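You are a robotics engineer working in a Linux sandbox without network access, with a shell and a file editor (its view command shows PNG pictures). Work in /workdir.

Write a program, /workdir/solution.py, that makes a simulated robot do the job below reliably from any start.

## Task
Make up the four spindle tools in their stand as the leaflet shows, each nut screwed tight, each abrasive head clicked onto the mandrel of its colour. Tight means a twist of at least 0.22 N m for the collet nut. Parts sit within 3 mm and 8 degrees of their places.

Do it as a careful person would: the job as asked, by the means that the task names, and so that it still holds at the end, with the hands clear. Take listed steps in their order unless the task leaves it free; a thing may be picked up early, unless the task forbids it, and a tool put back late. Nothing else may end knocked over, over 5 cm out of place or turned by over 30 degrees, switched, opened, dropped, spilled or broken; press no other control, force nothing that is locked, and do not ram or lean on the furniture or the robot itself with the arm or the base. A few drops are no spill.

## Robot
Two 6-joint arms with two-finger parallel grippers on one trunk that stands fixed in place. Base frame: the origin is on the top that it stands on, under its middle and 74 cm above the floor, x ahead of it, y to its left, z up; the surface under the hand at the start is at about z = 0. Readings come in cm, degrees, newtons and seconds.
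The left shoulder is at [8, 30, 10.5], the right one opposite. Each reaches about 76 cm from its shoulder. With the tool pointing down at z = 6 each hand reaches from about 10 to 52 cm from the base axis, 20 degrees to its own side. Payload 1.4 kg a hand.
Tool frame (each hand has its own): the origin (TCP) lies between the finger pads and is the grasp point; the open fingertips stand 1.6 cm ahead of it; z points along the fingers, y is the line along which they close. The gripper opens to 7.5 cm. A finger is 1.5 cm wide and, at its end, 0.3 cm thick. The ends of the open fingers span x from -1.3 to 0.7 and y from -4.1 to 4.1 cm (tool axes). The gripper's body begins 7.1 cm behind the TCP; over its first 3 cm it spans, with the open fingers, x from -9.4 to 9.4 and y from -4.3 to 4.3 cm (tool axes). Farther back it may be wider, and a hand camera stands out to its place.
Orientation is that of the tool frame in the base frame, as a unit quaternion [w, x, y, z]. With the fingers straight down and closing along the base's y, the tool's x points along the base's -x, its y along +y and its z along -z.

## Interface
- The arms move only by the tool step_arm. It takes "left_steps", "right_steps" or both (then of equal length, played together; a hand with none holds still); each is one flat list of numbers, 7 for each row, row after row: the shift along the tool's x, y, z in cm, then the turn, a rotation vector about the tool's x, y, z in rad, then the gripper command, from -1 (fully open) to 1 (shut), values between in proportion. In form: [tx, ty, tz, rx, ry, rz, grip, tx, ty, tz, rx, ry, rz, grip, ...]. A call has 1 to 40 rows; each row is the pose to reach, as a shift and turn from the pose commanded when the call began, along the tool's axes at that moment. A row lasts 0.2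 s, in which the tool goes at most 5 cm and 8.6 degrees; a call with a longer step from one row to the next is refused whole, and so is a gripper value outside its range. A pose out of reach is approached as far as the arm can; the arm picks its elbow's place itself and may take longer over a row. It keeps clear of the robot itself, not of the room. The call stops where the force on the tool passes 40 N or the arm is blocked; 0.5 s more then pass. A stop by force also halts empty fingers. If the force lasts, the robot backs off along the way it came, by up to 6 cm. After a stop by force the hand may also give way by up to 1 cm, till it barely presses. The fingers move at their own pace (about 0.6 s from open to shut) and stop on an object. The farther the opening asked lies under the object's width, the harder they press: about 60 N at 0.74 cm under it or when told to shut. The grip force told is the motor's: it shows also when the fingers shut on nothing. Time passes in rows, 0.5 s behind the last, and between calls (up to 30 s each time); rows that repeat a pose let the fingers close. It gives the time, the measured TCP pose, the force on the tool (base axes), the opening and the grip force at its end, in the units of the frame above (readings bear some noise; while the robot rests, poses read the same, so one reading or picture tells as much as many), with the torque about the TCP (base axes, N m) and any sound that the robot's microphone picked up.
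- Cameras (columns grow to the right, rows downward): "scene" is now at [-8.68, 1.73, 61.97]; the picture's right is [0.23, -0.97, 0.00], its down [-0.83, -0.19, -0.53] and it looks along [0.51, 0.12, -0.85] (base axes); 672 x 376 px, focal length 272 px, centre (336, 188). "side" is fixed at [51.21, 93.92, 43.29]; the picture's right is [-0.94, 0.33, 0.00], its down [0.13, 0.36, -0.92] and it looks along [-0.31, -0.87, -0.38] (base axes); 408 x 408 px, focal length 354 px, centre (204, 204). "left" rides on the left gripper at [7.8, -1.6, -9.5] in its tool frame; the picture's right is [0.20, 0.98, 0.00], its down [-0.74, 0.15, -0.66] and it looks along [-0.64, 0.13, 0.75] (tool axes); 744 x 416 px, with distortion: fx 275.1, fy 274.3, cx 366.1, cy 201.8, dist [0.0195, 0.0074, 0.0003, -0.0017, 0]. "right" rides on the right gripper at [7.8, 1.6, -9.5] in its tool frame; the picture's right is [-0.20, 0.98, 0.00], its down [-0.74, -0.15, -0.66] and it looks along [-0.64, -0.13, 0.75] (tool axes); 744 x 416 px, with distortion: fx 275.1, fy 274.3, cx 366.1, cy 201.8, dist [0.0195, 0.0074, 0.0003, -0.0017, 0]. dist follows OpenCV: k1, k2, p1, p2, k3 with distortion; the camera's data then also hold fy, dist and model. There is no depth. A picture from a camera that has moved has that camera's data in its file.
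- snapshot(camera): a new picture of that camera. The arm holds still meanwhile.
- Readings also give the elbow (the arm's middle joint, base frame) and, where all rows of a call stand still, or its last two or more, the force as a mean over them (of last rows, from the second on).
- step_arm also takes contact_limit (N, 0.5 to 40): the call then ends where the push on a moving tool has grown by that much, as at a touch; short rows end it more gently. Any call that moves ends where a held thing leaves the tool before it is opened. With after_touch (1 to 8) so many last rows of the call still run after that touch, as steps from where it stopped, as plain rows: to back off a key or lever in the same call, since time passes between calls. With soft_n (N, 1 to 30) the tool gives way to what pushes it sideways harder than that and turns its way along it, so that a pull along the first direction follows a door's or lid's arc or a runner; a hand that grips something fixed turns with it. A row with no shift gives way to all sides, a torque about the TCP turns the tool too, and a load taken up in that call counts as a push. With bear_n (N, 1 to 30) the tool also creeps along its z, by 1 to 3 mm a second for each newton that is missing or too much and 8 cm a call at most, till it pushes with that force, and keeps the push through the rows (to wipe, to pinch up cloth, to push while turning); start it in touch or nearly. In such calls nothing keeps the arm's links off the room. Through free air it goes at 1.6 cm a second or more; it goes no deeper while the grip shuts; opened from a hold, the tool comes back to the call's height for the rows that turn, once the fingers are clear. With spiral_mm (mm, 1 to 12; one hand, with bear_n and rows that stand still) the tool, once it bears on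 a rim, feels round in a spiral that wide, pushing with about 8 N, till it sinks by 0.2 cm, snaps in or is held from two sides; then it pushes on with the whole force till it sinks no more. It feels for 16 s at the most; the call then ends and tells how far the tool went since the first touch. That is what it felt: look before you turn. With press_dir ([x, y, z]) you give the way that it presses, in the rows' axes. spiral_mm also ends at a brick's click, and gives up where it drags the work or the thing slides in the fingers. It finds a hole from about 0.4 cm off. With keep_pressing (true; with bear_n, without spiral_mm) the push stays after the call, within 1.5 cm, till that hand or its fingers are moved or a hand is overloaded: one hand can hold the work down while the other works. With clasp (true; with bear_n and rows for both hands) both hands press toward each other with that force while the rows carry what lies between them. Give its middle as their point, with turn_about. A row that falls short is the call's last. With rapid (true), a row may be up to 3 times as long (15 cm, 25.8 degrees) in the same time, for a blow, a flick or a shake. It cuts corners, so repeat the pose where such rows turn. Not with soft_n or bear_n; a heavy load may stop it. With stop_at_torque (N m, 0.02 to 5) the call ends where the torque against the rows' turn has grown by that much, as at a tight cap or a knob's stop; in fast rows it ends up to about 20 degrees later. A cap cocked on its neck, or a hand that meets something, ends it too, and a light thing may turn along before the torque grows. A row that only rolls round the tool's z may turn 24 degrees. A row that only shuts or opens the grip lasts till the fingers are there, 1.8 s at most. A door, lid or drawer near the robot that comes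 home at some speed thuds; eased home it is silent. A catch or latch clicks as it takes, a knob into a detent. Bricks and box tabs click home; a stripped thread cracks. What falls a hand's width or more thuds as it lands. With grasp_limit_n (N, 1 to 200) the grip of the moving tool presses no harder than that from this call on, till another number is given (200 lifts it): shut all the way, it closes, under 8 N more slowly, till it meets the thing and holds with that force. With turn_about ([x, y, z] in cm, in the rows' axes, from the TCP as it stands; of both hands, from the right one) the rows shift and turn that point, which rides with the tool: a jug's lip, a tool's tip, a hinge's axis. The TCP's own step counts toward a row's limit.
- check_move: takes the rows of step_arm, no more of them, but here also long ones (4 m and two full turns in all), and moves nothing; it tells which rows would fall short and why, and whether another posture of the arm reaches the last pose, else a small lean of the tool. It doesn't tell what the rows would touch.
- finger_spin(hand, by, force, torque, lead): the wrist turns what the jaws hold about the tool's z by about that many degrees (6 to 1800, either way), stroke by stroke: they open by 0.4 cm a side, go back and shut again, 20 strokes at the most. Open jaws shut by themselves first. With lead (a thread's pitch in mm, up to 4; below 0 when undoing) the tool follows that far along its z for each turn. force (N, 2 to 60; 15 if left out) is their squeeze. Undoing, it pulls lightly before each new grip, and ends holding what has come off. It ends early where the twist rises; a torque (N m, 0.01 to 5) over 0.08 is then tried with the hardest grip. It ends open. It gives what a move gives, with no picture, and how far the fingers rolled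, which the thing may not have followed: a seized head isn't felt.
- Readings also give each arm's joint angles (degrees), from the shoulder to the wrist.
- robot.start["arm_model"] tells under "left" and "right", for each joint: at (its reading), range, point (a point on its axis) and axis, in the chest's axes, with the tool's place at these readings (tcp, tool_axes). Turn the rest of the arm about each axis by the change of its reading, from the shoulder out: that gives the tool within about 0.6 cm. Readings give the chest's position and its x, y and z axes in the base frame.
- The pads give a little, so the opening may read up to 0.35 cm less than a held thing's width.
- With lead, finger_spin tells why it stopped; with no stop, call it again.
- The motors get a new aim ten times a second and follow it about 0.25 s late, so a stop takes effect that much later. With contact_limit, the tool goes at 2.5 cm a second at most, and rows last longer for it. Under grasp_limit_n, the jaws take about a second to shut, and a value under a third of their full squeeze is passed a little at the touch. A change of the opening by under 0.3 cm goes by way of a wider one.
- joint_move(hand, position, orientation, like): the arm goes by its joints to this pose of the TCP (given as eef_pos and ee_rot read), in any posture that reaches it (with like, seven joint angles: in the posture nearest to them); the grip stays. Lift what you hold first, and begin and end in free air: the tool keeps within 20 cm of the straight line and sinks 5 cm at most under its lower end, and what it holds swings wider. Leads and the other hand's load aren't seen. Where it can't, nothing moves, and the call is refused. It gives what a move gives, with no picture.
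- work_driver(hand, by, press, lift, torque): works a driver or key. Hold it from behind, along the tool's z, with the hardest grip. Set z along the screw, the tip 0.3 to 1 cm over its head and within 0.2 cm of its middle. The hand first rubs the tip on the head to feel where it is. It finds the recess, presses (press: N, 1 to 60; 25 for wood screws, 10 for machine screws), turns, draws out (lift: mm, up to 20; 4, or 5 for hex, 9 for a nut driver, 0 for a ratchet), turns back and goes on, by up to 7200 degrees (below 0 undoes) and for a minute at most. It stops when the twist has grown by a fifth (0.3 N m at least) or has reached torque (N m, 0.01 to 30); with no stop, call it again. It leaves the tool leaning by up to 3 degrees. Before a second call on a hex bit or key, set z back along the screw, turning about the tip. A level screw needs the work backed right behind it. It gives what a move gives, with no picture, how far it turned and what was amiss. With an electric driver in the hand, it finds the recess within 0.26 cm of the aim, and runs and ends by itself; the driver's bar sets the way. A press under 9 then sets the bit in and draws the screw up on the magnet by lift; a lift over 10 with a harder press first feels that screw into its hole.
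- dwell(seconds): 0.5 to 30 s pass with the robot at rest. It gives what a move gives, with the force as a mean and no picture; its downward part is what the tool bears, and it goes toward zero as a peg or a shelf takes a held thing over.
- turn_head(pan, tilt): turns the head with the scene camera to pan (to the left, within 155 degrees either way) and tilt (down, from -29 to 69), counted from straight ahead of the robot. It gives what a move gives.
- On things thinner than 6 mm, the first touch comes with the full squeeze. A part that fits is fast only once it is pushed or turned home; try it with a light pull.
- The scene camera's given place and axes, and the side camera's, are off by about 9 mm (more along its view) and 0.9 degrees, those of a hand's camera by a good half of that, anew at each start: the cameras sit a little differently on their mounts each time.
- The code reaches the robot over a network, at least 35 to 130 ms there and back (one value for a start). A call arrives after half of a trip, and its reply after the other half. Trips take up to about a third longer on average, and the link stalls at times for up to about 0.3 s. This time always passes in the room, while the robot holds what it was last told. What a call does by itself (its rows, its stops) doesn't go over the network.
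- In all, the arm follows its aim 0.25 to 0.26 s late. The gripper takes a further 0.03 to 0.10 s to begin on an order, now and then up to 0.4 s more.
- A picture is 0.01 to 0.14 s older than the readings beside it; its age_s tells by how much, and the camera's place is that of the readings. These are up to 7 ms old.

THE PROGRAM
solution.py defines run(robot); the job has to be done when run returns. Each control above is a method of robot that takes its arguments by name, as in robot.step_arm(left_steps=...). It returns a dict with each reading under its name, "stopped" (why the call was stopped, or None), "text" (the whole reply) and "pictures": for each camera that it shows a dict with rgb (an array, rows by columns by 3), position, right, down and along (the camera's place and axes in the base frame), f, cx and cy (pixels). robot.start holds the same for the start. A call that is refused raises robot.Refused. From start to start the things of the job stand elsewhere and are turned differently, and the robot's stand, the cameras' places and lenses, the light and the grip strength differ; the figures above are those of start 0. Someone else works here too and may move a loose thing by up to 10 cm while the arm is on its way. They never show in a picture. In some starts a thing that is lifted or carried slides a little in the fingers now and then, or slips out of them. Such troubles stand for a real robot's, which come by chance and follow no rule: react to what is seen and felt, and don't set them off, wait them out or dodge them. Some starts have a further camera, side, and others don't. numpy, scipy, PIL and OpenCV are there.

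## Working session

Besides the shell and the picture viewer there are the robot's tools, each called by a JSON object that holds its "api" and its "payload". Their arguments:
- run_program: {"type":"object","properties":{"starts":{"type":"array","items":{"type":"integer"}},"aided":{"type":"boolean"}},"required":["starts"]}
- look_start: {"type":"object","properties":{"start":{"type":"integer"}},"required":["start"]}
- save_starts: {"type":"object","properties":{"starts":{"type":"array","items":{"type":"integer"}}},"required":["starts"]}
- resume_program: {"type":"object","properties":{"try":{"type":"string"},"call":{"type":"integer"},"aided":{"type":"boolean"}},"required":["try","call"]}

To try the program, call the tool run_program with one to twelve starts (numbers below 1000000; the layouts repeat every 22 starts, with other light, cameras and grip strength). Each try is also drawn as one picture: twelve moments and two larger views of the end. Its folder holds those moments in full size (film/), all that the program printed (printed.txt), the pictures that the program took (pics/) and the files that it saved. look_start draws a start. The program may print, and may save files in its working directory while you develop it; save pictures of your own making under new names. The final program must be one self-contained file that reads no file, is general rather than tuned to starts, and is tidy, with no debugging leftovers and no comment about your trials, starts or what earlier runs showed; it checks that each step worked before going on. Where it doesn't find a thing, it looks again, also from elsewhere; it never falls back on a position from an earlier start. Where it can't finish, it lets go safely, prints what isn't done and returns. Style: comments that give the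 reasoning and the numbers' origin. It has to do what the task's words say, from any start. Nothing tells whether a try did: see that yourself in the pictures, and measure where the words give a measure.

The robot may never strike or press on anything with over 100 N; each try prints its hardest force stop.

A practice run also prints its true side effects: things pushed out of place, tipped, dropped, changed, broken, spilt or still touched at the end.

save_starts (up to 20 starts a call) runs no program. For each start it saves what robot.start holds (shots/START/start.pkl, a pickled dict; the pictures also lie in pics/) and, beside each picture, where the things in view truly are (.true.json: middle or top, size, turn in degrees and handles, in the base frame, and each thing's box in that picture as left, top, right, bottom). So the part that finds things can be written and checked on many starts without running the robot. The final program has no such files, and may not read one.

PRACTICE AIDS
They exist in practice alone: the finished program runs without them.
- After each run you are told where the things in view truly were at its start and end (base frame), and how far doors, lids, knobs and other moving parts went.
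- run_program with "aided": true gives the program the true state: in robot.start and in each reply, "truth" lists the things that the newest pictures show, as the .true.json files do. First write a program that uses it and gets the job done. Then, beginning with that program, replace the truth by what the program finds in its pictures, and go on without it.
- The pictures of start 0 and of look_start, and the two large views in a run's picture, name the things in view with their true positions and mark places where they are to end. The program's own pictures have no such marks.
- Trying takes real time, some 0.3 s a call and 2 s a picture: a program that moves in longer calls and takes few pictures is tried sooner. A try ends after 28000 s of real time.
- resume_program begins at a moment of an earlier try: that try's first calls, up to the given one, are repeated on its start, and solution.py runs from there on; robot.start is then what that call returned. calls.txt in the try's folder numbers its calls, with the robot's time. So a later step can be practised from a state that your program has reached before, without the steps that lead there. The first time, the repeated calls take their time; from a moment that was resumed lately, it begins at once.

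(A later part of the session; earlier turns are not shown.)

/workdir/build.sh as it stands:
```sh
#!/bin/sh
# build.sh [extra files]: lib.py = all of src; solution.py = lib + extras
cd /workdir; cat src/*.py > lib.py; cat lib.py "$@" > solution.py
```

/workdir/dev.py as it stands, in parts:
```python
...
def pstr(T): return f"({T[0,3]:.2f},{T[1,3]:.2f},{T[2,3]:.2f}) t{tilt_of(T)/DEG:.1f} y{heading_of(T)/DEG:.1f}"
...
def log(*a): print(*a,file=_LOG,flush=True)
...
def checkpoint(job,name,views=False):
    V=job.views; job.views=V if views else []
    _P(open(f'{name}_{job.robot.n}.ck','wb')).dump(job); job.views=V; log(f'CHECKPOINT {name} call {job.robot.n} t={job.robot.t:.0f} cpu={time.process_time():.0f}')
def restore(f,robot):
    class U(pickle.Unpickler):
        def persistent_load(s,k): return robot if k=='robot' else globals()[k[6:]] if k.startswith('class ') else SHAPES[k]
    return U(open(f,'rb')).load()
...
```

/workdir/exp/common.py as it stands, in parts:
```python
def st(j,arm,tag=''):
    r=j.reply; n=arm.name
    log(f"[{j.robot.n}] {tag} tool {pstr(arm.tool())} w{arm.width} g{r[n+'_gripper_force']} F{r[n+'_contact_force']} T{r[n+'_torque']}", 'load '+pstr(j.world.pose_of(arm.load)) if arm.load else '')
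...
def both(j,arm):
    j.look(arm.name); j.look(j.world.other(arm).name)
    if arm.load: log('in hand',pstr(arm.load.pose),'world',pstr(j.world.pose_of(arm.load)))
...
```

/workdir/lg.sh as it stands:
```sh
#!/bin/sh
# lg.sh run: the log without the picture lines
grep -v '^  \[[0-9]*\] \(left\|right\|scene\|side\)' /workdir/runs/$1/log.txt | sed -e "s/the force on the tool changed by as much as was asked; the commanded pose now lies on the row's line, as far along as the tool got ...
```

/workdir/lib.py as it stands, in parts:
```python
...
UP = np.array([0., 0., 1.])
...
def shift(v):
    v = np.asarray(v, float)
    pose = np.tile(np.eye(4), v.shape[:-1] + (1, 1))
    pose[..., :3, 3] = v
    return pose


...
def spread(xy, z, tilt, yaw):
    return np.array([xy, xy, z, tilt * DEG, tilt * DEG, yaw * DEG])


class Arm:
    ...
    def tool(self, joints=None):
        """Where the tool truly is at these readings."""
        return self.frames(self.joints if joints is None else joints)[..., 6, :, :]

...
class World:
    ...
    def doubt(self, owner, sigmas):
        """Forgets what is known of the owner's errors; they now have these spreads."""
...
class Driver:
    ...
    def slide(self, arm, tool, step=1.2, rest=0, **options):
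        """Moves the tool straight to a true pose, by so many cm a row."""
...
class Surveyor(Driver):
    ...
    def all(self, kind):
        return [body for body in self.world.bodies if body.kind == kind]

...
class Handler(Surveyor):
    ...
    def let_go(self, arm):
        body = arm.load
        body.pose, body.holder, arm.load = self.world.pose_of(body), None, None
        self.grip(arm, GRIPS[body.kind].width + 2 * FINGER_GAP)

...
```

```bash
cd /workdir; cat src/g_motion.py src/h_survey.py src/i_handling.py src/z_run.py
```

```text
# ---------------------------------------------------------------------------------------------
# Driving the robot. Every move is given from the measured pose, so that whatever the soft
# joints left over from the move before is made up for.
# ---------------------------------------------------------------------------------------------

class Trouble(Exception):
    """A step did not work as it should."""


def row_share(joints):
    """The steps between rows of joints, as shares of the 5 cm and 8.6 degrees that a row may go."""
    tools = chain(joints)[:, 6]
    steps = as_step(inverse(tools[:-1]) @ tools[1:])
    return np.maximum(norm(steps[:, :3]) / 4.5, norm(steps[:, 3:]) / (8.3 * DEG))


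class Driver:
    def __init__(self, robot):
        self.robot, self.world = robot, World()
        self.planner, self.arms = Planner(self.world), list(self.world.arms.values())
        self.opening = {arm: FULL_OPENING for arm in self.arms}
        self.views = []
        self.read(robot.start)

    def read(self, reply):
        self.reply = reply
        for arm in self.arms:
            arm.read(reply)
        return reply

    def rows(self, arm, joints, **options):
        """Plays rows of joint readings, 0.2 s each, and returns why they stopped, if they did."""
        joints = np.vstack([arm.joints, joints])
        parts = row_share(joints).astype(int) + 1
        joints = np.vstack([np.linspace(a, b, n + 1)[1:] for a, b, n in zip(joints, joints[1:], parts)])
        origin, tools = chain(arm.joints)[6], chain(joints)[:, 6]
        grip = 1 - 2 * self.opening[arm] / FULL_OPENING
        for first in range(0, len(tools), 40):
            steps = as_step(inverse(origin) @ tools[first:first + 40])
            options[arm.name + '_steps'] = np.c_[steps, np.full(len(steps), grip)].ravel().tolist()
            if self.read(self.robot.step_arm(**options))['stopped']:
                break
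            origin = tools[first:first + 40][-1]
        return self.reply['stopped']

    def follow(self, arm, corners):
        """Runs along a planned path, easing into each corner, since the arm lags by 0.25 s."""
        rows, start = [], arm.joints
        for end in corners:
            for count in itertools.count(2):
                t = np.linspace(0, 1, count + 1)[:, None]
                joints = start + (end - start) * (t - .13 * np.sin(2 * np.pi * t))
                if row_share(joints).max() < 1:
                    break
            rows, start = rows + list(joints[1:]), end
        if self.rows(arm, rows):
            raise Trouble(f'the {arm.name} arm was stopped on its way: {self.reply["stopped"]}')

    def travel(self, arm, joints, without=()):
        way = self.planner.path(arm, joints, max(arm.width, self.opening[arm]), without)
        if not way:
            raise Trouble(f'no free path for the {arm.name} arm')
        self.follow(arm, way)

    def slide(self, arm, tool, step=1.2, rest=0, **options):
        """Moves the tool straight to a true pose, by so many cm a row."""
        start = arm.tool()
        change = np.r_[place(tool) - place(start), as_step(tool @ inverse(start))[3:]]
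        count = int(max(norm(change[:3]) / step, norm(change[3:]) / (6 * DEG))) + 1
        joints = arm.joints_for(np.array([nudged(start, change * min(k / count, 1))
                                          for k in range(1, count + rest + 1)]))
        if joint_room(joints).min() < 0:
            raise Trouble(f'the {arm.name} arm cannot reach')
        return self.rows(arm, joints, **options)

    def grip(self, arm, opening, **options):
        self.opening[arm] = min(opening, FULL_OPENING)
        self.rows(arm, [arm.joints] * 2, **options)
        return arm.width

    def park(self, arm):
        """Draws the arm in and swings it outward, where it is out of the way and out of view."""
        joints = np.r_[np.sign(BASES[arm.name][Y]) * 60 * DEG, HIGH, 0]
        if abs(arm.joints - joints).max() > 3 * DEG:
            self.travel(arm, joints)

    def picture(self, camera):
        view = self.world.view(camera, self.robot.snapshot(camera=camera)['pictures'][camera])
        self.views.append(view)
        return view

    def look(self, camera, **options):
        return self.world.fit(self.picture(camera), **options)

    def head_picture(self, point):
        pan = np.arctan2(point[Y], point[X] + 16) / DEG         # the head turns 16 cm behind the origin
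        self.read(self.robot.turn_head(pan=float(pan), tilt=56.))
        return self.picture('scene')


# ---------------------------------------------------------------------------------------------
# Getting to know the bench.
# ---------------------------------------------------------------------------------------------

SHANKS = {'white': 'router bit', 'red': 'red mandrel', 'azure': 'blue mandrel', 'yellow': 'yellow mandrel'}
HEADS = {'red': 'flap wheel', 'azure': 'felt bob', 'yellow': 'disc pad'}
# Large things first: what they explain in the pictures is then not taken for something small.
LOOSE = ('chuck',) * 4 + ('flap wheel', 'disc pad') + ('nut',) * 4 + ('collet',) * 4 + ('felt bob',)


class Surveyor(Driver):
    def bench(self, spacing):
        """Points on the table within the arms' reach. It is 130 cm long, the stand in its middle."""
        x, y = grid(np.arange(-5, 63, spacing), place(self.stand.pose)[Y] + np.arange(-63, 63, spacing))
        reach = np.min([np.hypot(x - bx, y - by) for bx, by, _ in BASES.values()], 0)
        return np.c_[x, y, 0 * x][(5 < reach) & (reach < 64)]

    def add_fixture(self, search, kind, sigmas):
        found = search.fixture(kind)
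        if not found or found.merit < 1.5:
            return None
        body = self.world.add(Body(kind, found.pose), sigmas)
        search.add(body)
        return body

    def rise(self):
        """Lifts both hands straight up, before anything is known of what stands round them."""
        for arm in self.arms:
            self.slide(arm, nudged(arm.tool(), (-2, 0, 20 - place(arm.tool())[Z], 0, -25 * DEG, 0)), 2.5)
            self.park(arm)

    def calibrate(self):
        """Finds the stand with the head's camera; each hand's camera then learns its arm on it."""
        search = Search(self.world, [self.head_picture((30, y)) for y in (-18, 18)])
        self.stand = self.add_fixture(search, 'stand', spread(2, 0, 0, 3))
        if not self.stand:
            raise Trouble('the stand was not found')
        self.add_fixture(search, 'block', spread(2, 0, 0, 3))
        for view in self.views:
            self.world.fit(view)
        # The leaflet stands 23 cm behind the stand; until it is found it may be anywhere along there.
        self.planner.clutter = [Body('leaflet', self.stand.pose @ shift((21, y, 0))) for y in (-40, 0, 40)]
        marks = np.vstack([carry(b.pose, b.shape.points[:8]) for b in self.world.bodies])
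        cells = self.bench(4.)
        need = np.full(len(cells), 2.2)
        for arm in self.arms:
            learnt, mine = 0, np.sign(cells[:, Y]) == np.sign(BASES[arm.name][Y])
            for _ in range(12):
                if learnt < 2:
                    way, _ = self.planner.viewpoint(arm, marks, np.ones(len(marks)), 35)
                else:
                    weights = np.r_[np.clip(need, 0, None) * (.3 + mine), np.full(len(marks), 1.)]
                    way, worth = self.planner.viewpoint(arm, np.vstack([cells, marks]), weights, 28)
                    if worth @ weights < 35 and learnt > 5:
                        break
                    need -= worth[:len(cells)]
                if way:
                    self.follow(arm, way)
                    learnt += bool(self.look(arm.name, fingers=learnt < 2))
                if learnt == 2 and not any(v.postures[arm][0] is arm.joints for v in self.views[:-1]):
                    # The arm is over the middle now, so the head sees where it was parked.
                    self.world.fit(self.head_picture((20, 1.5 * BASES[arm.name][Y])))
            if learnt < 3:
                raise Trouble(f'the {arm.name} camera could not be matched to the stand')
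            self.park(arm)
        if 'side' in self.robot.start['pictures']:
            self.look('side')

    def refit(self):
        """Old pictures again, with all that has been learnt since."""
        for view in self.views:
            self.world.fit(view)
        return Search(self.world, [view for view in self.views if view.fitted])

    def survey(self):
        self.rise()
        self.calibrate()
        search = self.refit()
        for kind in ('block', 'leaflet', 'rack', 'long strip', 'short strip'):
            if not self.all(kind):
                self.add_fixture(search, kind, spread(.5, 0, 0, 2))
        if self.all('leaflet'):
            self.planner.clutter = []
        search = self.refit()
        for rack in self.all('rack'):
            slots = rack.pose @ shift([(0, y, RACK_FLOOR) for y in RACK_SLOTS])
            gains = np.array([search.gain(SHAPES[kind], slots)[0] for kind in SHANKS.values()])
            order = max(itertools.permutations(range(4)), key=lambda order: gains[range(4), order].sum())
            for kind, k in zip(SHANKS.values(), order):
                search.add(self.world.add(Body(kind, slots[k]), spread(.08, .05, 1, 0)))
        x, y, _ = self.bench(.8).T
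        for kind in dict.fromkeys(LOOSE):
            self.take_stock(search, kind, LOOSE.count(kind), x, y)
        self.planner.floor = 0.

    def all(self, kind):
        return [body for body in self.world.bodies if body.kind == kind]

    def take_stock(self, search, kind, count, x, y, tumbled=False):
        """Adds up to so many parts of a kind to the world, and returns them."""
        added = []
        for found in search.parts(kind, count, x, y, tumbled):
            middle = carry(found.body.pose, found.body.shape.ball[0][None])[0]
            apart = all(norm(middle - carry(b.pose, b.shape.ball[0][None])[0]) > 2.2 for b in added)
            if apart and len(added) < count and found.share > .35:
                pose, sigmas = at_rest(kind, found.body.pose, self.world.bodies)
                added.append(self.world.add(Body(kind, pose), sigmas))
                search.add(added[-1])
        return added


# ---------------------------------------------------------------------------------------------
# Picking parts up and putting them down.
# ---------------------------------------------------------------------------------------------

TURNED = (np.arange(len(SPINS))[:, None] + np.arange(len(SPINS))) % len(SPINS)


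def middle_of(body, pose):
    return carry(pose, body.shape.ball[0][None])[..., 0, :]


class Handler(Surveyor):
    def lift_for(self, body):
        """How far a part must rise to be free: out of the rack, else off a peg and a little more."""
        return 4.2 if body.kind in SHANKS.values() else 3.2

    def free_spots(self, body):
        """A few places on the table with room round them, those that both arms reach first."""
        points = self.bench(2.)
        reach = np.array([norm(points - base) for base in BASES.values()])
        others = [(b.shape, b.pose) for b in self.world.bodies if b is not body and not b.holder]
        ring = np.array([(4 * np.cos(a), 4 * np.sin(a), .5) for a in SPINS[::4]] + [(0, 0, .5)])
        room = gaps(points[:, None] + ring, np.zeros(len(ring)), others + [(FOOTINGS, np.eye(4))], -FAR)
        worth = np.where((room > .5) & (reach.min(0) > 20), room - .3 * np.maximum(reach.max(0), 40), -np.inf)
        spots = []
        while len(spots) < 9 and np.isfinite(worth.max()):
            spots.append(points[worth.argmax()])
            worth[norm(points - spots[-1]) < 7] = -np.inf
        return spots

    def plan_leg(self, body, goal, rise):
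        """The arm, the grasp and the pose to carry a part to: its goal if one grasp suits both
        ends, else a place on the table from where it can be taken anew, by either arm."""
        lying = tilt_of(body.pose) > 45 * DEG
        depth = 1.35 if lying and body.kind in SHANKS.values() else None    # the table is near
        grasps = grasp_of(body.kind, *grid(LEANS, SPINS), depth)

        def costs(pose, rise):
            found = [self.planner.strain(arm, body, pose, grasps, rise) for arm in self.arms]
            return np.reshape(found, (2, len(LEANS), len(SPINS)))

        # Axes from here on: arm, lean, how the part is turned when set down, spin of the grasp.
        # The more the hand leans, the less its camera sees of the top of things.
        leaning = (abs(LEANS - 15 * DEG) / (35 * DEG))[:, None, None]**2
        here = costs(body.pose, self.lift_for(body))[:, :, None] + leaning
        there = costs(goal, rise)[..., TURNED]
        if body.kind == 'chuck':
            there[:, :, abs(np.sin(SPINS)) > .01] = np.inf
        plans = [(here + there, goal)]
        # A part that can be gripped with little lean can at least be stood up afterwards.
        onward = np.minimum(there.min(2, keepdims=True), 20 if lying else np.inf) + 3 * leaning
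        for tilt, headings in ((0, [0]), (np.pi / 2, SPINS[::6])):
            if min(total.min() for total, _ in plans) < (15 if tilt else 4):
                break
            for spot, heading in itertools.product(self.free_spots(body), headings):
                pose = resting(body.shape, *spot, tilt, heading, 0)
                between = costs(pose, 3)[..., TURNED]
                plans.append((here + between + (between + onward).min((0, 1, 3))[:, None] + 2, pose))
        total, pose = min(plans, key=lambda plan: plan[0].min())
        if not np.isfinite(total.min()):
            raise Trouble(f'there is no way to grip the {body.kind}')
        arm, lean, turned, spin = np.unravel_index(total.argmin(), total.shape)
        return SimpleNamespace(arm=self.arms[arm], grasp=grasp_of(body.kind, LEANS[lean], SPINS[spin], depth),
                               pose=pose @ turn(Z, SPINS[turned]), last=pose is goal, cost=total.min())

    def settle(self, arm, tool, within=.03, **options):
        """Slides to a true pose, and again until the joints' friction has let the tool get there."""
        for _ in range(4):
            if self.slide(arm, tool, **options):
                return self.reply['stopped']
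            if norm(place(arm.tool()) - place(tool)) < within:
                break
        return None

    def reconsider(self, body, poses, views):
        """Moves a part to the one of several poses whose edges fit the pictures best."""
        sigmas, tried = at_rest(body.kind, body.pose, self.world.bodies)[1], []
        for pose in poses:
            world = self.world.frozen()
            world.bodies.remove(body)
            twin = world.add(Body(body.kind, pose), sigmas)
            counts, shares = np.transpose([world.fit(v, [twin]).get(twin, (0, 0)) for v in views * 2][len(views):])
            tried.append((counts @ shares / (counts.sum() + 1), twin.pose))
        share, body.pose = max(tried, key=lambda found: found[0])
        self.world.doubt(body, sigmas / 3)
        return tried

    def take(self, arm, body):
        """Shuts the fingers on a part. They centre it between them and set it square to them."""
        width = self.grip(arm, 0)
        pose = inverse(arm.tool()) @ body.pose
        held = carry(pose, UP[None] * GRIPS[body.kind].height)[0]
        square = unit(axis_of(pose) * (1, 0, 1))
        pose = nudged(shift(-held) @ pose, np.zeros(6))
        body.pose = shift(held * (1, 0, 1)) @ as_pose(np.r_[0, 0, 0, np.cross(axis_of(pose), square)]) @ pose
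        body.holder, arm.load = arm, body
        self.world.doubt(body, np.array([.08, .04, .08, .5 * DEG, 1.5 * DEG, 1.5 * DEG]))
        return width

    def let_go(self, arm):
        body = arm.load
        body.pose, body.holder, arm.load = self.world.pose_of(body), None, None
        self.grip(arm, GRIPS[body.kind].width + 2 * FINGER_GAP)

    def aim(self, arm, pose):
        """The tool's pose that brings its load to a pose. Only a chuck's turn about its axis matters."""
        now = self.world.pose_of(arm.load)
        if arm.load.kind != 'chuck':
            pose = nudged(now, np.r_[place(pose) - place(now), np.cross(axis_of(now), axis_of(pose))])
        return pose @ inverse(arm.load.pose)

    def watch(self, arm, points):
        """Brings the idle arm's camera to where it sees these points from beside the working arm's."""
        sight = unit((place(arm.tool() @ arm.mount()) - points.mean(0)) * (1, 1, 0))

        def sideways(sights):
            return np.clip(1.3 - abs(sights @ sight), 0, 1) * np.clip(2 - 4 * abs(sights[..., Z] - .5), 0, 1)

        watcher = self.world.other(arm)
        self.opening[watcher] = FULL_OPENING
        way, _ = self.planner.viewpoint(watcher, points, np.ones(len(points)), 17, sideways,
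                                        [b for b in self.world.bodies if b.kind not in LANDMARKS])
        if way:
            self.follow(watcher, way)
        return bool(way)


def run(robot):
    Job(robot).work()
```

```bash
cd /workdir; cat dev.py exp/common.py exp/m6.py dbg.py sub.py
```

```text
# ---- development harness (not part of the final program)
import pickle,time,traceback,os,sys
np.set_printoptions(precision=2,suppress=True,linewidth=170)
def pstr(T): return f"({T[0,3]:.2f},{T[1,3]:.2f},{T[2,3]:.2f}) t{tilt_of(T)/DEG:.1f} y{heading_of(T)/DEG:.1f}"
_LOG=open('log.txt','w')
def log(*a): print(*a,file=_LOG,flush=True)
def extra(r): return [l for l in r['text'].split('\n') if not l.startswith(('left_','right_','chest','head pan','t:')) and 'joints allow' not in l]
class Spy:
    Refused=None
    def __init__(s,robot): s.r=robot; s.start=robot.start; s.Refused=robot.Refused; s.n=0; s.t=0; s.calls=[]
    def __getattr__(s,name):
        def f(**k):
            r=getattr(s.r,name)(**k); s.n+=1; s.t=r.get('t',s.t)
            s.calls.append((name,{a:b for a,b in k.items()},{a:b for a,b in r.items() if a!='pictures'}))
            if name not in('snapshot','turn_head') and (r['stopped'] or extra(r)): log(f'  [{s.n}] {name}',{a:b for a,b in k.items() if 'steps' not in a},r['stopped'],extra(r))
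            return r
        return f
def draw(w,v,s=1.,gamma=.75):
    scene=w.frozen().stage(v); I=cv2.resize((255*(v.rgb[...,::-1]/255.)**gamma).astype(np.uint8),None,fx=s,fy=s,interpolation=cv2.INTER_CUBIC)
    o=v.outline(scene,[k for k,(b,_) in enumerate(scene) if b.kind!='robot'],5/s)
    if o is not None:
        for k in np.unique(o.index):
            for u in v.project(carry(scene[k][1],o.local[o.index==k])): cv2.circle(I,tuple(int(a) for a in ((u+.5)*s-.5)*16),10,(0,255,0),-1,cv2.LINE_AA,4)
    return I
_fit=World.fit; _pic=Driver.picture; _parts=Search.parts; JOB=None
def fit(s,view,bodies=None,fingers=False):
    real=s.cameras[view.camera] in s.slots; T0=view.pose.copy(); r=_fit(s,view,bodies,fingers)
    if real and not getattr(view,'logged',0):
        view.logged=1; d=as_step(inverse(T0)@view.pose)
        log(f"  [{getattr(view,'n',0)}] {view.camera} {'' if view.fitted else 'UNFIT'} {norm(d[:3]):.2f}/{norm(d[3:])/DEG:.2f}",' '.join(f"{b.kind[:3]}{'H' if b.holder else ''}{n}:{x:.2f}" for b,(n,x) in r.items() if n>25))
        cv2.imwrite(f"o{getattr(view,'n',0):04d}_{view.camera}.jpg",draw(s,view,1.5),[1,85])
    return r
def pic(s,camera): v=_pic(s,camera); v.n=s.robot.n; return v
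def parts(s,kind,*a,**k):
    t=time.process_time(); F=_parts(s,kind,*a,**k)
    log('  search',kind,f'{time.process_time()-t:.0f}s',' | '.join(f"({f.body.pose[0,3]:.0f},{f.body.pose[1,3]:.0f},{f.body.pose[2,3]:.1f}) t{tilt_of(f.body.pose)/DEG:.0f} g{f.gain:.0f} m{f.merit:.1f} s{f.share:.2f}" for f in F[:7])); return F
World.fit=fit; Driver.picture=pic; Search.parts=parts
class _P(pickle.Pickler):
    def persistent_id(s,o):
        if isinstance(o,Spy): return 'robot'
        if isinstance(o,Shape): return next((k for k,x in SHAPES.items() if x is o),None)
        if isinstance(o,type) and globals().get(o.__name__) is o: return 'class '+o.__name__
def checkpoint(job,name,views=False):
    V=job.views; job.views=V if views else []
    _P(open(f'{name}_{job.robot.n}.ck','wb')).dump(job); job.views=V; log(f'CHECKPOINT {name} call {job.robot.n} t={job.robot.t:.0f} cpu={time.process_time():.0f}')
def restore(f,robot):
    class U(pickle.Unpickler):
        def persistent_load(s,k): return robot if k=='robot' else globals()[k[6:]] if k.startswith('class ') else SHAPES[k]
    return U(open(f,'rb')).load()
def run(robot):
    spy=Spy(robot)
    try: main(spy)
    except Exception: print(traceback.format_exc()[-900:]); log(traceback.format_exc())
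    pickle.dump(spy.calls,open('calls.pkl','wb')); print(f'calls {spy.n} t={spy.t:.0f} cpu={time.process_time():.0f}')
def st(j,arm,tag=''):
    r=j.reply; n=arm.name
    log(f"[{j.robot.n}] {tag} tool {pstr(arm.tool())} w{arm.width} g{r[n+'_gripper_force']} F{r[n+'_contact_force']} T{r[n+'_torque']}", 'load '+pstr(j.world.pose_of(arm.load)) if arm.load else '')
def fetch(j,body,goal,rise):
    leg=j.plan_leg(body,goal,rise); arm=leg.arm; log('LEG',body.kind,arm.name,pstr(body.pose@leg.grasp),'->',pstr(leg.pose@leg.grasp),leg.cost,leg.last)
    j.park(j.world.other(arm)); j.opening[arm]=GRIPS[body.kind].width+2*FINGER_GAP
    up=shift(UP*j.lift_for(body))
    j.travel(arm,arm.joints_for(up@body.pose@leg.grasp))
    j.world.doubt(body,at_rest(body.kind,body.pose,j.world.bodies)[1]*(1,1,1,1,1,body.kind=='chuck')); p=body.pose; tool=p@leg.grasp
    j.look(arm.name,fingers=True); log('moved',pstr(p),pstr(body.pose))
    if body.kind=='chuck':
        T=j.reconsider(body,[body.pose@turn(Z,a*DEG) for a in range(0,180,20)],j.views[-1:]); log([(round(s,2),round(heading_of(p)/DEG%180,1)) for s,p in T])
        leg=j.plan_leg(body,goal,rise); assert leg.arm is arm;log('LEG',body.kind,arm.name,pstr(body.pose@leg.grasp),'->',pstr(leg.pose@leg.grasp),leg.cost,leg.last)
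        j.travel(arm,arm.joints_for(up@body.pose@leg.grasp)); j.look(arm.name,fingers=True); log(pstr(body.pose))
    j.slide(arm,shift(UP*1.)@body.pose@leg.grasp); st(j,arm,'near'); j.look(arm.name,fingers=True); log(pstr(body.pose))
    n=j.robot.n; j.settle(arm,body.pose@leg.grasp,.05); st(j,arm,f'at after {j.robot.n-n}'); log('want',pstr(body.pose@leg.grasp))
    j.take(arm,body); st(j,arm,'shut'); log('in hand',pstr(body.pose))
    j.slide(arm,up@arm.tool()); st(j,arm,'lifted'); j.look(arm.name,fingers=True); log('in hand',pstr(body.pose))
    return arm,leg
def over(j,arm,leg,rise,mouth):
    body=arm.load
    j.travel(arm,arm.joints_for(shift(UP*rise)@leg.pose@leg.grasp)); st(j,arm,'over'); j.look(arm.name); log('in hand',pstr(body.pose))
    p=place(leg.pose)*(1,1,0)+UP*mouth
    ok=j.watch(arm,p+np.array([(0,0,-3),(0,0,0),(0,0,3.),(0,0,7.),(3,0,1),(-3,0,1),(0,3,1),(0,-3,1)])); log('watch',ok); both(j,arm)
def both(j,arm):
    j.look(arm.name); j.look(j.world.other(arm).name)
    if arm.load: log('in hand',pstr(arm.load.pose),'world',pstr(j.world.pose_of(arm.load)))
def twist(j,arm,tool0,centre,a0,a1,dz=0,step=7,rest=0,**o):
    n=int(abs(a1-a0)/step)+1
    T=np.array([shift(centre+UP*dz*min(k/n,1))@turn(Z,(a0+(a1-a0)*min(k/n,1))*DEG)@shift(-centre)@tool0 for k in range(1,n+1+rest)])
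    q=arm.joints_for(T); assert joint_room(q).min()>0
    return j.rows(arm,q,**o)
def main(robot):
    j=restore('/workdir/runs/018_start6/snug_290.ck',robot); robot.n=290
    try:
        c=j.all('chuck')[0]; m=j.all('red mandrel')[0]; n=j.all('nut')[3]; arm=j.arms[0]
        centre=place(c.pose)*(1,1,0)
        for i in range(4):
            twist(j,arm,arm.tool(),centre,0,-3,rest=2); st(j,arm,'more')
        j.let_go(arm); j.world.doubt(n,spread(.05,.1,1,0));j.world.doubt(m,spread(.1,.1,1,0)); j.slide(arm,shift(UP*6)@arm.tool()); j.look(arm.name); log('nut',pstr(n.pose),pstr(m.pose))
        checkpoint(j,'tight')
        h=j.all('flap wheel')[0]
        def at(z): return shift(np.r_[carry(m.pose,np.array([[0,0,8.3]]))[0][:2],z])
        top=place(m.pose)[Z]+8.3
        arm,leg=fetch(j,h,at(top-1.2),3); over(j,arm,leg,3,top-2)
        for z in (top+.4,):
            j.settle(arm,j.aim(arm,at(z)),.07); st(j,arm,f'h{z}'); both(j,arm); log('pin',pstr(at(0)))
        j.slide(arm,j.aim(arm,at(top-1.5)),.1,contact_limit=9); st(j,arm,'down'); both(j,arm)
        checkpoint(j,'touch')
        for i in range(12):
            j.slide(arm,shift(UP*-.1)@arm.tool(),rest=2); st(j,arm,'push')
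            if j.reply['stopped'] or j.reply[arm.name+'_contact_force'][2]>28: break
        both(j,arm)
        for i in range(6):
            j.slide(arm,shift(UP*.2)@arm.tool(),rest=2); st(j,arm,'pull')
            if j.reply['stopped'] or j.reply[arm.name+'_contact_force'][2]<-12: break
        both(j,arm)
    finally:
        checkpoint(j,'end')
import pickle,glob,json,os,time,sys
from lib import *
from mont import mont
import data
np.set_printoptions(precision=2,suppress=True,linewidth=170)
def mkview(w,p):
    for a in w.arms.values(): a.read(p['last'])
    v=w.view(p['cam'],p); v.file=os.path.basename(p['file']); return v
def draw(w,v,s=1.,scene=None,gamma=.75):
    scene=scene or w.stage(v); I=cv2.resize((255*(v.rgb[...,::-1]/255.)**gamma).astype(np.uint8),None,fx=s,fy=s,interpolation=cv2.INTER_CUBIC)
    o=v.outline(scene,[k for k,(b,_) in enumerate(scene) if b.kind!='robot'],4/s)
    if o is not None:
        for k in np.unique(o.index):
            for u in v.project(carry(scene[k][1],o.local[o.index==k])): cv2.circle(I,tuple(int(a) for a in ((u+.5)*s-.5)*16),9,(0,255,0),-1,cv2.LINE_AA,4)
    m=(v.cast(v.lattice(4),scene).material==MATERIAL.robot).reshape(-1,len(np.arange(2,v.size[0],4)))
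    m=cv2.resize(m.astype(np.uint8),I.shape[1::-1],interpolation=cv2.INTER_NEAREST)>0; I[m,2]=np.minimum(I[m,2].astype(int)+50,255)
    return I
def pstr(T): return f"({T[0,3]:.2f},{T[1,3]:.2f},{T[2,3]:.2f}) t{tilt_of(T)/DEG:.1f} y{np.arctan2(T[1,0],T[0,0])/DEG:.1f}"
NAME={'collet chuck':'chuck','spring collet':'collet','collet nut':'nut'}
def truth(s): return [(NAME.get(t['name'],t['name']),np.array(t['centre']),t) for t in json.load(open(f'shots/{s%22}/pics/000_scene.true.json'))['things']]
def sub(f,a,b):
    f='/workdir/'+f; s=open(f).read(); assert s.count(a)==1,(f,a,s.count(a)); open(f,'w').write(s.replace(a,b))
```

```bash
cd /workdir; ./lg.sh 019_start6 220; ls runs/019_start6 | head -60; ls start0/pics pics tmp | head -80
```

```text
[291] more tool (32.79,6.22,11.99) t157.8 y140.7 w4.05 g59.4 F[0.7, -1.2, 0.3] T[0.13, 0.11, 0.2] load (32.99,6.05,10.20) t0.1 y-94.1
[292] more tool (32.81,6.25,12.00) t157.8 y138.7 w4.05 g59.4 F[3.5, -4.7, 1.4] T[0.1, 0.15, 0.34] load (33.00,6.07,10.21) t0.1 y-96.0
[293] more tool (32.86,6.23,12.00) t157.9 y136.0 w4.05 g59.2 F[-4.9, 2.4, 0.5] T[-0.12, -0.06, 0.4] load (33.04,6.05,10.20) t0.2 y-98.8
[294] more tool (32.88,6.26,12.01) t157.8 y133.4 w4.05 g59.6 F[-0.5, -2.1, -0.3] T[0.04, 0.0, 0.51] load (33.05,6.07,10.22) t0.2 y-101.4
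nut (33.04,6.03,10.17) t0.2 y-101.4 (33.05,6.09,7.64) t0.5 y39.2
CHECKPOINT tight call 297 t=564 cpu=1
LEG flap wheel right (44.87,-7.43,3.28) t146.0 y-132.3 -> (32.70,5.62,18.05) t146.0 y-130.0 1.2697803847463214 True
moved (45.24,-7.04,-0.03) t0.1 y-72.4 (45.27,-7.08,-0.03) t0.1 y-72.4
[301] near tool (44.97,-7.42,4.40) t145.7 y-132.5 w5.8 g0.1 F[-0.1, 0.0, 3.1] T[-0.06, 0.03, 0.0] 
(45.27,-7.07,-0.03) t0.2 y-72.4
[305] at after 3 tool (44.92,-7.45,3.23) t146.0 y-132.0 w5.8 g0.1 F[-4.5, -2.3, 0.1] T[0.04, 0.03, -0.04] 
want (44.91,-7.46,3.28) t145.8 y-132.3
[306] shut tool (44.96,-7.45,3.26) t146.0 y-132.1 w4.22 g59.6 F[-0.1, -0.9, -0.5] T[0.04, -0.02, -0.01] load (45.30,-7.09,-0.03) t0.3 y-72.4
in hand (1.43,0.00,3.01) t146.1 y-64.3
[307] lifted tool (44.91,-7.42,6.16) t146.1 y-132.1 w4.22 g60.0 F[-0.7, -1.0, -3.3] T[-0.02, -0.06, -0.03] load (45.24,-7.07,2.87) t0.2 y-72.3
in hand (1.41,-0.01,3.06) t144.1 y-64.7
[309] over tool (32.61,5.45,21.35) t145.6 y-129.7 w4.22 g59.9 F[-5.3, -7.4, -6.1] T[0.08, -0.06, 0.01] load (32.99,5.88,18.03) t1.5 y-70.0
in hand (1.41,-0.01,3.06) t144.1 y-64.7
watch True
in hand (1.42,-0.01,3.05) t144.1 y-64.7 world (32.82,6.01,18.16) t1.4 y-69.6
[315] h16.338707268990134 tool (32.66,5.56,19.63) t144.2 y-129.6 w4.22 g59.8 F[-1.6, -0.1, -2.4] T[0.0, 0.03, -0.06] load (33.06,6.06,16.33) t0.3 y-69.7
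in hand (1.42,-0.00,3.05) t144.0 y-64.6 world (33.02,6.06,16.27) t0.4 y-69.8
pin (33.05,6.01,0.00) t0.0 y0.0
  [318] step_arm {'contact_limit': 9} stopped in row 3 (right hand): TOUCH ["stopped in row 3 (right hand): TOUCH"]
[318] down tool (32.57,5.54,19.41) t144.3 y-129.5 w4.22 g60.0 F[4.5, 6.4, 4.0] T[-0.04, 0.08, 0.02] load (32.97,6.03,16.11) t0.4 y-69.8
in hand (1.42,-0.00,3.05) t144.1 y-64.5 world (33.00,6.01,16.10) t0.4 y-69.9
CHECKPOINT touch call 320 t=599 cpu=4
[321] push tool (32.63,5.53,19.36) t144.3 y-129.6 w4.22 g59.5 F[1.8, 2.8, 2.1] T[-0.03, 0.03, 0.01] load (33.03,6.02,16.06) t0.4 y-69.9
[322] push tool (32.61,5.46,19.19) t144.5 y-129.6 w4.22 g59.8 F[2.0, 2.1, 0.5] T[-0.06, 0.02, 0.0] load (33.01,5.94,15.88) t0.5 y-69.9
[323] push tool (32.61,5.48,19.08) t144.5 y-129.6 w4.22 g59.1 F[3.2, 3.5, 2.0] T[-0.07, 0.04, 0.01] load (33.01,5.96,15.77) t0.5 y-69.9
[324] push tool (32.66,5.50,18.98) t144.4 y-129.6 w4.22 g59.6 F[2.4, 3.3, 3.1] T[-0.07, 0.06, 0.02] load (33.06,5.98,15.67) t0.5 y-69.9
[325] push tool (32.64,5.50,18.92) t144.3 y-129.6 w4.22 g59.9 F[3.3, 4.7, 2.9] T[-0.05, 0.07, -0.01] load (33.04,5.99,15.62) t0.4 y-69.9
[326] push tool (32.63,5.52,18.83) t144.2 y-129.6 w4.22 g60.4 F[2.8, 4.0, 4.1] T[-0.08, 0.06, 0.03] load (33.04,6.01,15.53) t0.4 y-69.9
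[327] push tool (32.62,5.53,18.78) t144.1 y-129.6 w4.22 g59.7 F[3.8, 4.3, 3.9] T[-0.09, 0.06, 0.01] load (33.03,6.02,15.48) t0.3 y-69.9
[328] push tool (32.63,5.48,18.67) t144.1 y-129.6 w4.22 g59.4 F[3.1, 3.9, 4.7] T[-0.11, 0.07, 0.0] load (33.04,5.97,15.37) t0.3 y-69.9
[329] push tool (32.63,5.49,18.63) t144.0 y-129.6 w4.22 g60.2 F[2.4, 4.1, 6.5] T[-0.1, 0.07, -0.06] load (33.05,5.99,15.33) t0.3 y-69.9
[330] push tool (32.67,5.50,18.60) t144.0 y-129.7 w4.22 g60.5 F[2.1, 4.0, 5.7] T[-0.08, 0.06, -0.03] load (33.09,6.00,15.30) t0.3 y-70.0
[331] push tool (32.64,5.53,18.52) t143.9 y-129.6 w4.22 g59.9 F[-3.7, -4.7, -2.1] T[0.07, 0.02, -0.01] load (33.06,6.03,15.22) t0.3 y-69.9
[332] push tool (32.64,5.53,18.51) t143.9 y-129.6 w4.22 g60.4 F[-0.7, -0.4, 2.3] T[-0.06, 0.12, -0.01] load (33.06,6.03,15.21) t0.3 y-69.9
in hand (1.42,-0.00,3.05) t144.1 y-64.5 world (33.08,6.06,15.31) t0.5 y-69.9
[335] pull tool (32.66,5.54,18.61) t143.7 y-129.6 w4.22 g59.2 F[-3.5, -3.6, -1.1] T[0.11, 0.04, 0.02] load (33.09,6.06,15.32) t0.5 y-69.9
[336] pull tool (32.63,5.50,18.73) t143.9 y-129.6 w4.22 g60.6 F[-4.1, -4.3, -3.9] T[0.11, 0.0, -0.01] load (33.04,6.01,15.43) t0.4 y-69.9
[337] pull tool (32.61,5.48,18.94) t143.9 y-129.6 w4.22 g60.0 F[-3.5, -3.8, -4.6] T[0.13, 0.02, 0.02] load (33.03,5.99,15.64) t0.4 y-69.9
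[338] pull tool (32.61,5.47,19.14) t143.9 y-129.6 w4.22 g60.1 F[-2.2, -4.7, -4.3] T[0.1, 0.03, 0.0] load (33.03,5.97,15.84) t0.4 y-70.0
[339] pull tool (32.63,5.44,19.36) t143.9 y-129.7 w4.22 g59.8 F[-3.5, -3.6, -4.3] T[0.08, 0.0, 0.03] load (33.05,5.94,16.06) t0.4 y-70.0
[340] pull tool (32.63,5.43,19.50) t143.9 y-129.7 w4.22 g59.7 F[-3.9, -4.5, -4.8] T[0.07, 0.0, 0.04] load (33.05,5.93,16.20) t0.4 y-70.0
in hand (1.42,-0.00,3.05) t144.1 y-64.4 world (33.02,5.93,16.18) t0.4 y-70.0
CHECKPOINT end call 342 t=622 cpu=5
calls.pkl
calls.txt
end_342.ck
film
film.png
log.txt
o0297_left.jpg
o0300_right.jpg
o0302_right.jpg
o0308_right.jpg
o0310_right.jpg
o0312_right.jpg
o0313_left.jpg
o0316_right.jpg
o0317_left.jpg
o0319_right.jpg
o0320_left.jpg
o0333_right.jpg
o0334_left.jpg
o0341_right.jpg
o0342_left.jpg
pics
printed.txt
solution.py
tight_297.ck
touch_320.ck
pics:

start0/pics:
000_left.json
000_left.png
000_right.json
000_right.png
000_scene.json
000_scene.png
000_side.json
000_side.png

tmp:
a.png
b.png
b12.png
b14.png
c.png
col.py
f.png
fing.pkl
hull0.npy
hull1.npy
k2.py
m0.png
m1.png
m2.png
m3.png
matches.pkl
meas.pkl
o14
o7
poses.pkl
t1.py
t2.py
t3.py
t4.py
t5.py
t6.py
t7.py
t8.py
tri.py
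w12.pkl
w14.pkl
w7.pkl
```

View /workdir/start0/pics/000_scene.png

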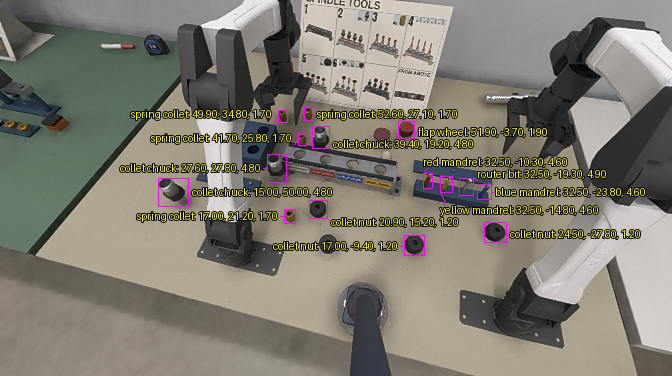

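```bash
cd /workdir; cat up.py mont.py; ls runs/019_start6/pics | head -40; ls runs | head -40
```

```text
import sys,cv2
f=sys.argv[1]; out=sys.argv[2]
im=cv2.imread(f)
if len(sys.argv)>3:
    x0,y0,x1,y1=map(int,sys.argv[3:7]); im=im[y0:y1,x0:x1]
s=min(1500/im.shape[1],1100/im.shape[0])
if len(sys.argv)>7: s=float(sys.argv[7])
cv2.imwrite(out,cv2.resize(im,None,fx=s,fy=s,interpolation=cv2.INTER_CUBIC))
import sys,cv2,numpy as np
def mont(ims,cols,out,labels=None):
    h=max(i.shape[0] for i in ims); w=max(i.shape[1] for i in ims)
    rows=(len(ims)+cols-1)//cols
    M=np.zeros((rows*h,cols*w,3),np.uint8)
    for k,i in enumerate(ims):
        r,c=divmod(k,cols); M[r*h:r*h+i.shape[0],c*w:c*w+i.shape[1]]=i
        if labels: cv2.putText(M,str(labels[k]),(c*w+5,r*h+20),0,0.6,(0,255,0),2)
    cv2.imwrite(out,M)
if __name__=='__main__':
    out=sys.argv[1]; cols=int(sys.argv[2]); s=float(sys.argv[3])
    mont([cv2.resize(cv2.imread(f),None,fx=s,fy=s,interpolation=cv2.INTER_CUBIC if s>1 else cv2.INTER_AREA) for f in sys.argv[4:]],cols,out,[f.split('/')[-1] for f in sys.argv[4:]])
345_left.json
345_left.png
348_right.json
348_right.png
350_right.json
350_right.png
356_right.json
356_right.png
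358_right.json
358_right.png
361_right.json
361_right.png
362_left.json
362_left.png
365_right.json
365_right.png
366_left.json
366_left.png
368_right.json
368_right.png
369_left.json
369_left.png
382_right.json
382_right.png
383_left.json
383_left.png
390_right.json
390_right.png
391_left.json
391_left.png
003_start6
004_start6
005_start6
006_start12
006_start14
006_start7
007_start6
008_start14
008_start6
009_start6
010_start6
011_start6
012_start6
013_start6
014_start6
015_start6
016_start6
017_start6
018_start6
019_start6
```

View /workdir/runs/019_start6/o0334_left.jpg

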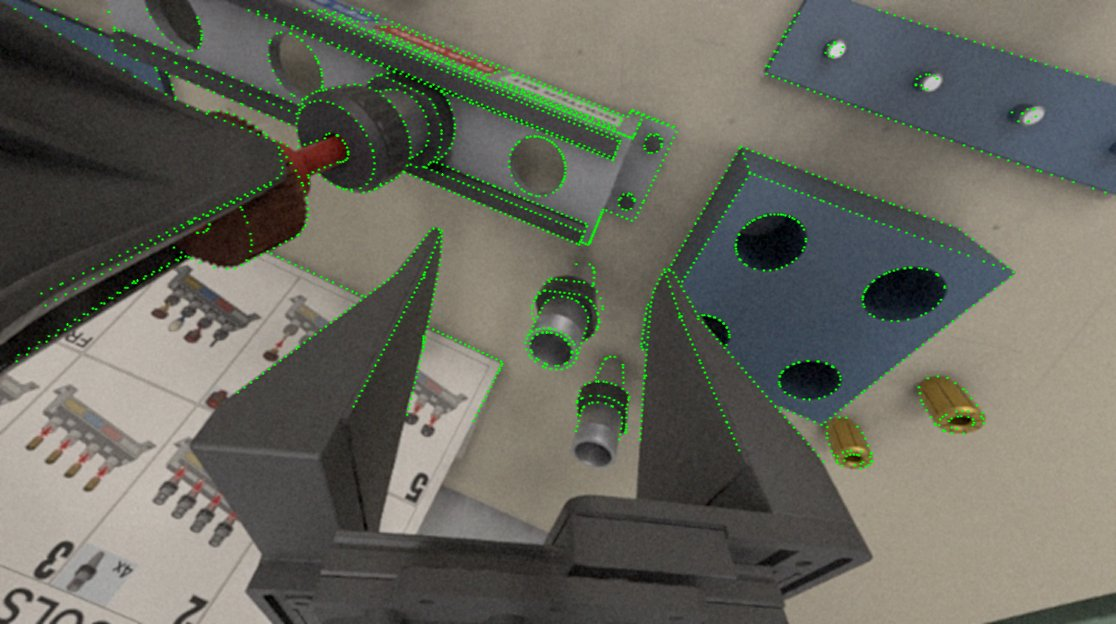

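```bash
cd /workdir; cat > exp/m7.py <<'E'
def main(robot):
    j=restore('/workdir/runs/019_start6/touch_320.ck',robot); robot.n=320
    try:
        arm=j.arms[1]; m=j.all('red mandrel')[0]
        for i in range(16):
            j.slide(arm,shift(UP*-.2)@arm.tool(),rest=2); st(j,arm,'push')
            if j.reply['stopped'] or j.reply[arm.name+'_contact_force'][2]>28: break
        log(j.reply['text'])
        j.world.doubt(m,spread(.1,.3,1,0))
        both(j,arm); log(pstr(m.pose))
        h=arm.load; j.let_go(arm); j.world.doubt(h,spread(.1,.3,1,0)); j.slide(arm,shift(UP*5)@arm.tool()); both(j,arm); log(pstr(h.pose),pstr(m.pose))
    finally:
        checkpoint(j,'end')
E
./build.sh dev.py exp/common.py exp/m7.py
```

```text
(no output)
```

{"api": "resume_program", "payload": {"try": "019_start6", "call": 320}}

```text
start 6: the program ran to its end; ended at 625 s after 22 calls; force stops 0; side effects: none; picture: runs/020_start6/film.png
truly, at the start (base frame, cm): collet chuck middle [24.8, 17.9, 4.8], turned 79.0 degrees; spring collet middle [39.3, 43.8, 1.7], turned -127.0 degrees; router bit middle [32.5, -29.3, 4.9], turned -90.0 degrees; collet chuck middle [49.5, 23.5, 4.8], turned -158.0 degrees; spring collet middle [48.7, 34.1, 1.7], turned -151.0 degrees; red mandrel middle [32.5, -20.3, 4.6], turned -90.0 degrees; collet chuck middle [41.7, 17.8, 4.8], turned 25.0 degrees; spring collet middle [26.7, 8.6, 1.7], turned 175.0 degrees; blue mandrel middle [32.5, -33.8, 4.6], turned -90.0 degrees; collet chuck middle [12.2, 12.2, 4.8], turned 150.0 degrees; spring collet middle [45.9, 41.8, 1.7], turned -64.0 degrees; yellow mandrel middle [32.5, -24.8, 4.6], turned -90.0 degrees; collet nut middle [17.6, -12.7, 1.2], turned -30.0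 degrees; collet nut middle [26.3, 0.9, 1.2], turned -58.0 degrees; flap wheel middle [45.3, -6.9, 1.9], turned -8.0 degrees; collet nut middle [23.5, -24.8, 1.2], turned 34.0 degrees
truly, at the end (base frame, cm): collet chuck middle [33.0, 6.1, 6.2], turned 87.0 degrees; spring collet middle [39.3, 43.8, 1.7], turned -127.0 degrees; router bit middle [32.5, -29.3, 4.9], turned -90.0 degrees; collet chuck middle [49.5, 23.5, 4.8], turned -158.0 degrees; spring collet middle [48.7, 34.1, 1.7], turned -151.0 degrees; red mandrel middle [33.1, 6.2, 11.8], turned -59.0 degrees; collet chuck middle [41.7, 17.8, 4.8], turned 25.0 degrees; blue mandrel middle [32.5, -33.8, 4.6], turned -90.0 degrees; collet chuck middle [12.2, 12.2, 4.8], turned 150.0 degrees; spring collet middle [45.9, 41.8, 1.7], turned -64.0 degrees; yellow mandrel middle [32.5, -24.8, 4.6], turned -90.0 degrees; collet nut middle [33.0, 6.1, 11.3], turned 1.0 degrees; collet nut middle [26.3, 0.9, 1.2], turned -58.0 degrees; flap wheel middle [33.1, 6.2, 16.7], turned -5.0 degrees; collet nut middle [23.5, -24.8, 1.2], turned 34.0 degrees; felt bob middle [55.1, -32.4, 2.5], turned 7.0 degrees
calls 342 t=624 cpu=2
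```

```bash
cd /workdir; ./lg.sh 020_start6 220
```

```text
[321] push tool (32.67,5.52,19.24) t144.3 y-129.6 w4.22 g59.9 F[3.5, 2.8, 2.3] T[-0.06, 0.04, -0.02] load (33.07,6.01,15.93) t0.4 y-69.9
[322] push tool (32.63,5.48,18.99) t144.4 y-129.6 w4.22 g59.3 F[4.1, 4.2, 2.0] T[-0.03, 0.07, -0.03] load (33.03,5.96,15.68) t0.5 y-69.9
[323] push tool (32.66,5.50,18.84) t144.4 y-129.6 w4.22 g59.9 F[3.8, 5.5, 3.2] T[-0.05, 0.08, 0.01] load (33.06,5.98,15.54) t0.4 y-69.9
[324] push tool (32.63,5.49,18.73) t144.1 y-129.6 w4.22 g60.0 F[2.5, 4.2, 5.9] T[-0.11, 0.09, 0.0] load (33.04,5.98,15.43) t0.3 y-69.9
[325] push tool (32.62,5.51,18.59) t144.0 y-129.6 w4.22 g60.0 F[2.8, 2.6, 6.1] T[-0.12, 0.07, 0.0] load (33.04,6.01,15.29) t0.3 y-69.9
[326] push tool (32.66,5.48,18.53) t143.8 y-129.7 w4.22 g59.8 F[1.4, 2.1, 6.3] T[-0.12, 0.12, 0.0] load (33.08,5.98,15.23) t0.4 y-70.0
[327] push tool (32.66,5.52,18.40) t143.7 y-129.7 w4.22 g59.5 F[1.3, 2.0, 7.3] T[-0.16, 0.08, -0.03] load (33.09,6.03,15.11) t0.5 y-69.9
[328] push tool (32.72,5.47,18.32) t143.5 y-129.8 w4.22 g59.4 F[0.2, 2.1, 8.8] T[-0.18, 0.11, -0.03] load (33.15,5.99,15.03) t0.7 y-70.0
[329] push tool (32.73,5.50,18.25) t143.3 y-129.8 w4.22 g59.7 F[-2.5, -2.2, 8.3] T[-0.15, 0.09, -0.01] load (33.17,6.03,14.96) t0.9 y-70.0
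[330] push tool (32.73,5.53,18.19) t143.1 y-129.8 w4.22 g60.3 F[-1.2, -1.0, 11.7] T[-0.21, 0.1, -0.02] load (33.18,6.07,14.91) t1.1 y-70.0
[331] push tool (32.71,5.55,17.95) t143.0 y-129.7 w4.22 g60.6 F[-1.6, -3.3, 8.8] T[-0.1, 0.02, 0.01] load (33.15,6.09,14.67) t1.1 y-69.9
  [332] step_arm {} None ['heard: snap']
[332] push tool (32.72,5.55,17.83) t142.9 y-129.7 w4.22 g60.2 F[-0.7, -0.2, 13.8] T[-0.22, 0.12, 0.02] load (33.16,6.09,14.54) t1.2 y-69.9
[333] push tool (32.75,5.53,17.77) t142.7 y-129.8 w4.22 g60.0 F[-2.3, -2.1, 14.4] T[-0.33, 0.13, -0.06] load (33.21,6.09,14.48) t1.5 y-70.0
[334] push tool (32.72,5.54,17.74) t142.4 y-129.7 w4.22 g60.1 F[-2.0, -2.9, 15.8] T[-0.32, 0.14, -0.01] load (33.18,6.12,14.46) t1.7 y-69.9
[335] push tool (32.76,5.54,17.71) t142.1 y-129.8 w4.22 g59.6 F[-3.4, -3.5, 16.9] T[-0.32, 0.18, -0.03] load (33.23,6.12,14.43) t2.1 y-70.0
[336] push tool (32.78,5.57,17.67) t141.6 y-129.8 w4.22 g60.2 F[-4.5, -4.1, 19.6] T[-0.39, 0.22, -0.05] load (33.28,6.17,14.40) t2.5 y-70.0
t: 619.2
left_eef_pos: [32.09, 17.07, 17.69]
left_ee_rot: [-0.033, -0.046, 0.984, -0.17]
left_contact_force: [0.0, 0.1, -1.2]
left_mean force: [0.3, 0.08, -0.31]
left_torque: [0.02, -0.05, 0.01]
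left_gripper_width: 7.46
left_gripper_force: 0.0
left_joint angles: [12.6, 10.8, 0.0, 84.0, 83.6, 70.1, 18.3]
left_elbow: [12.8, 28.51, 36.4]
right_eef_pos: [32.73, 6.22, 18.13]
right_ee_rot: [0.299, -0.394, 0.853, 0.168]
right_contact_force: [-4.5, -4.1, 19.6]
right_mean force: [-4.39, -4.86, 18.8]
right_torque: [-0.39, 0.22, -0.05]
right_gripper_width: 4.22
right_gripper_force: 60.2
right_joint angles: [52.9, 12.8, 0.0, 84.0, 43.1, 89.2, 3.6]
right_elbow: [10.7, -23.68, 36.31]
right joints allow a turn about the tool's z of: [110.0, -120.0]
chest position: [0.03, 0.0, 10.48]
chest axes: [[1.0, 0.0, 0.0002], [0.0, 1.0, 0.0001], [-0.0002, -0.0001, 1.0]]
head pan, tilt: [-51.4, 56.0]
in hand (1.42,-0.00,3.04) t144.0 y-64.5 world (33.27,6.28,14.69) t3.0 y-70.0
(33.11,6.13,7.61) t0.5 y39.2
(33.14,6.15,14.74) t3.3 y-70.0 (33.11,6.12,7.61) t0.5 y39.2
CHECKPOINT end call 342 t=624 cpu=2
```

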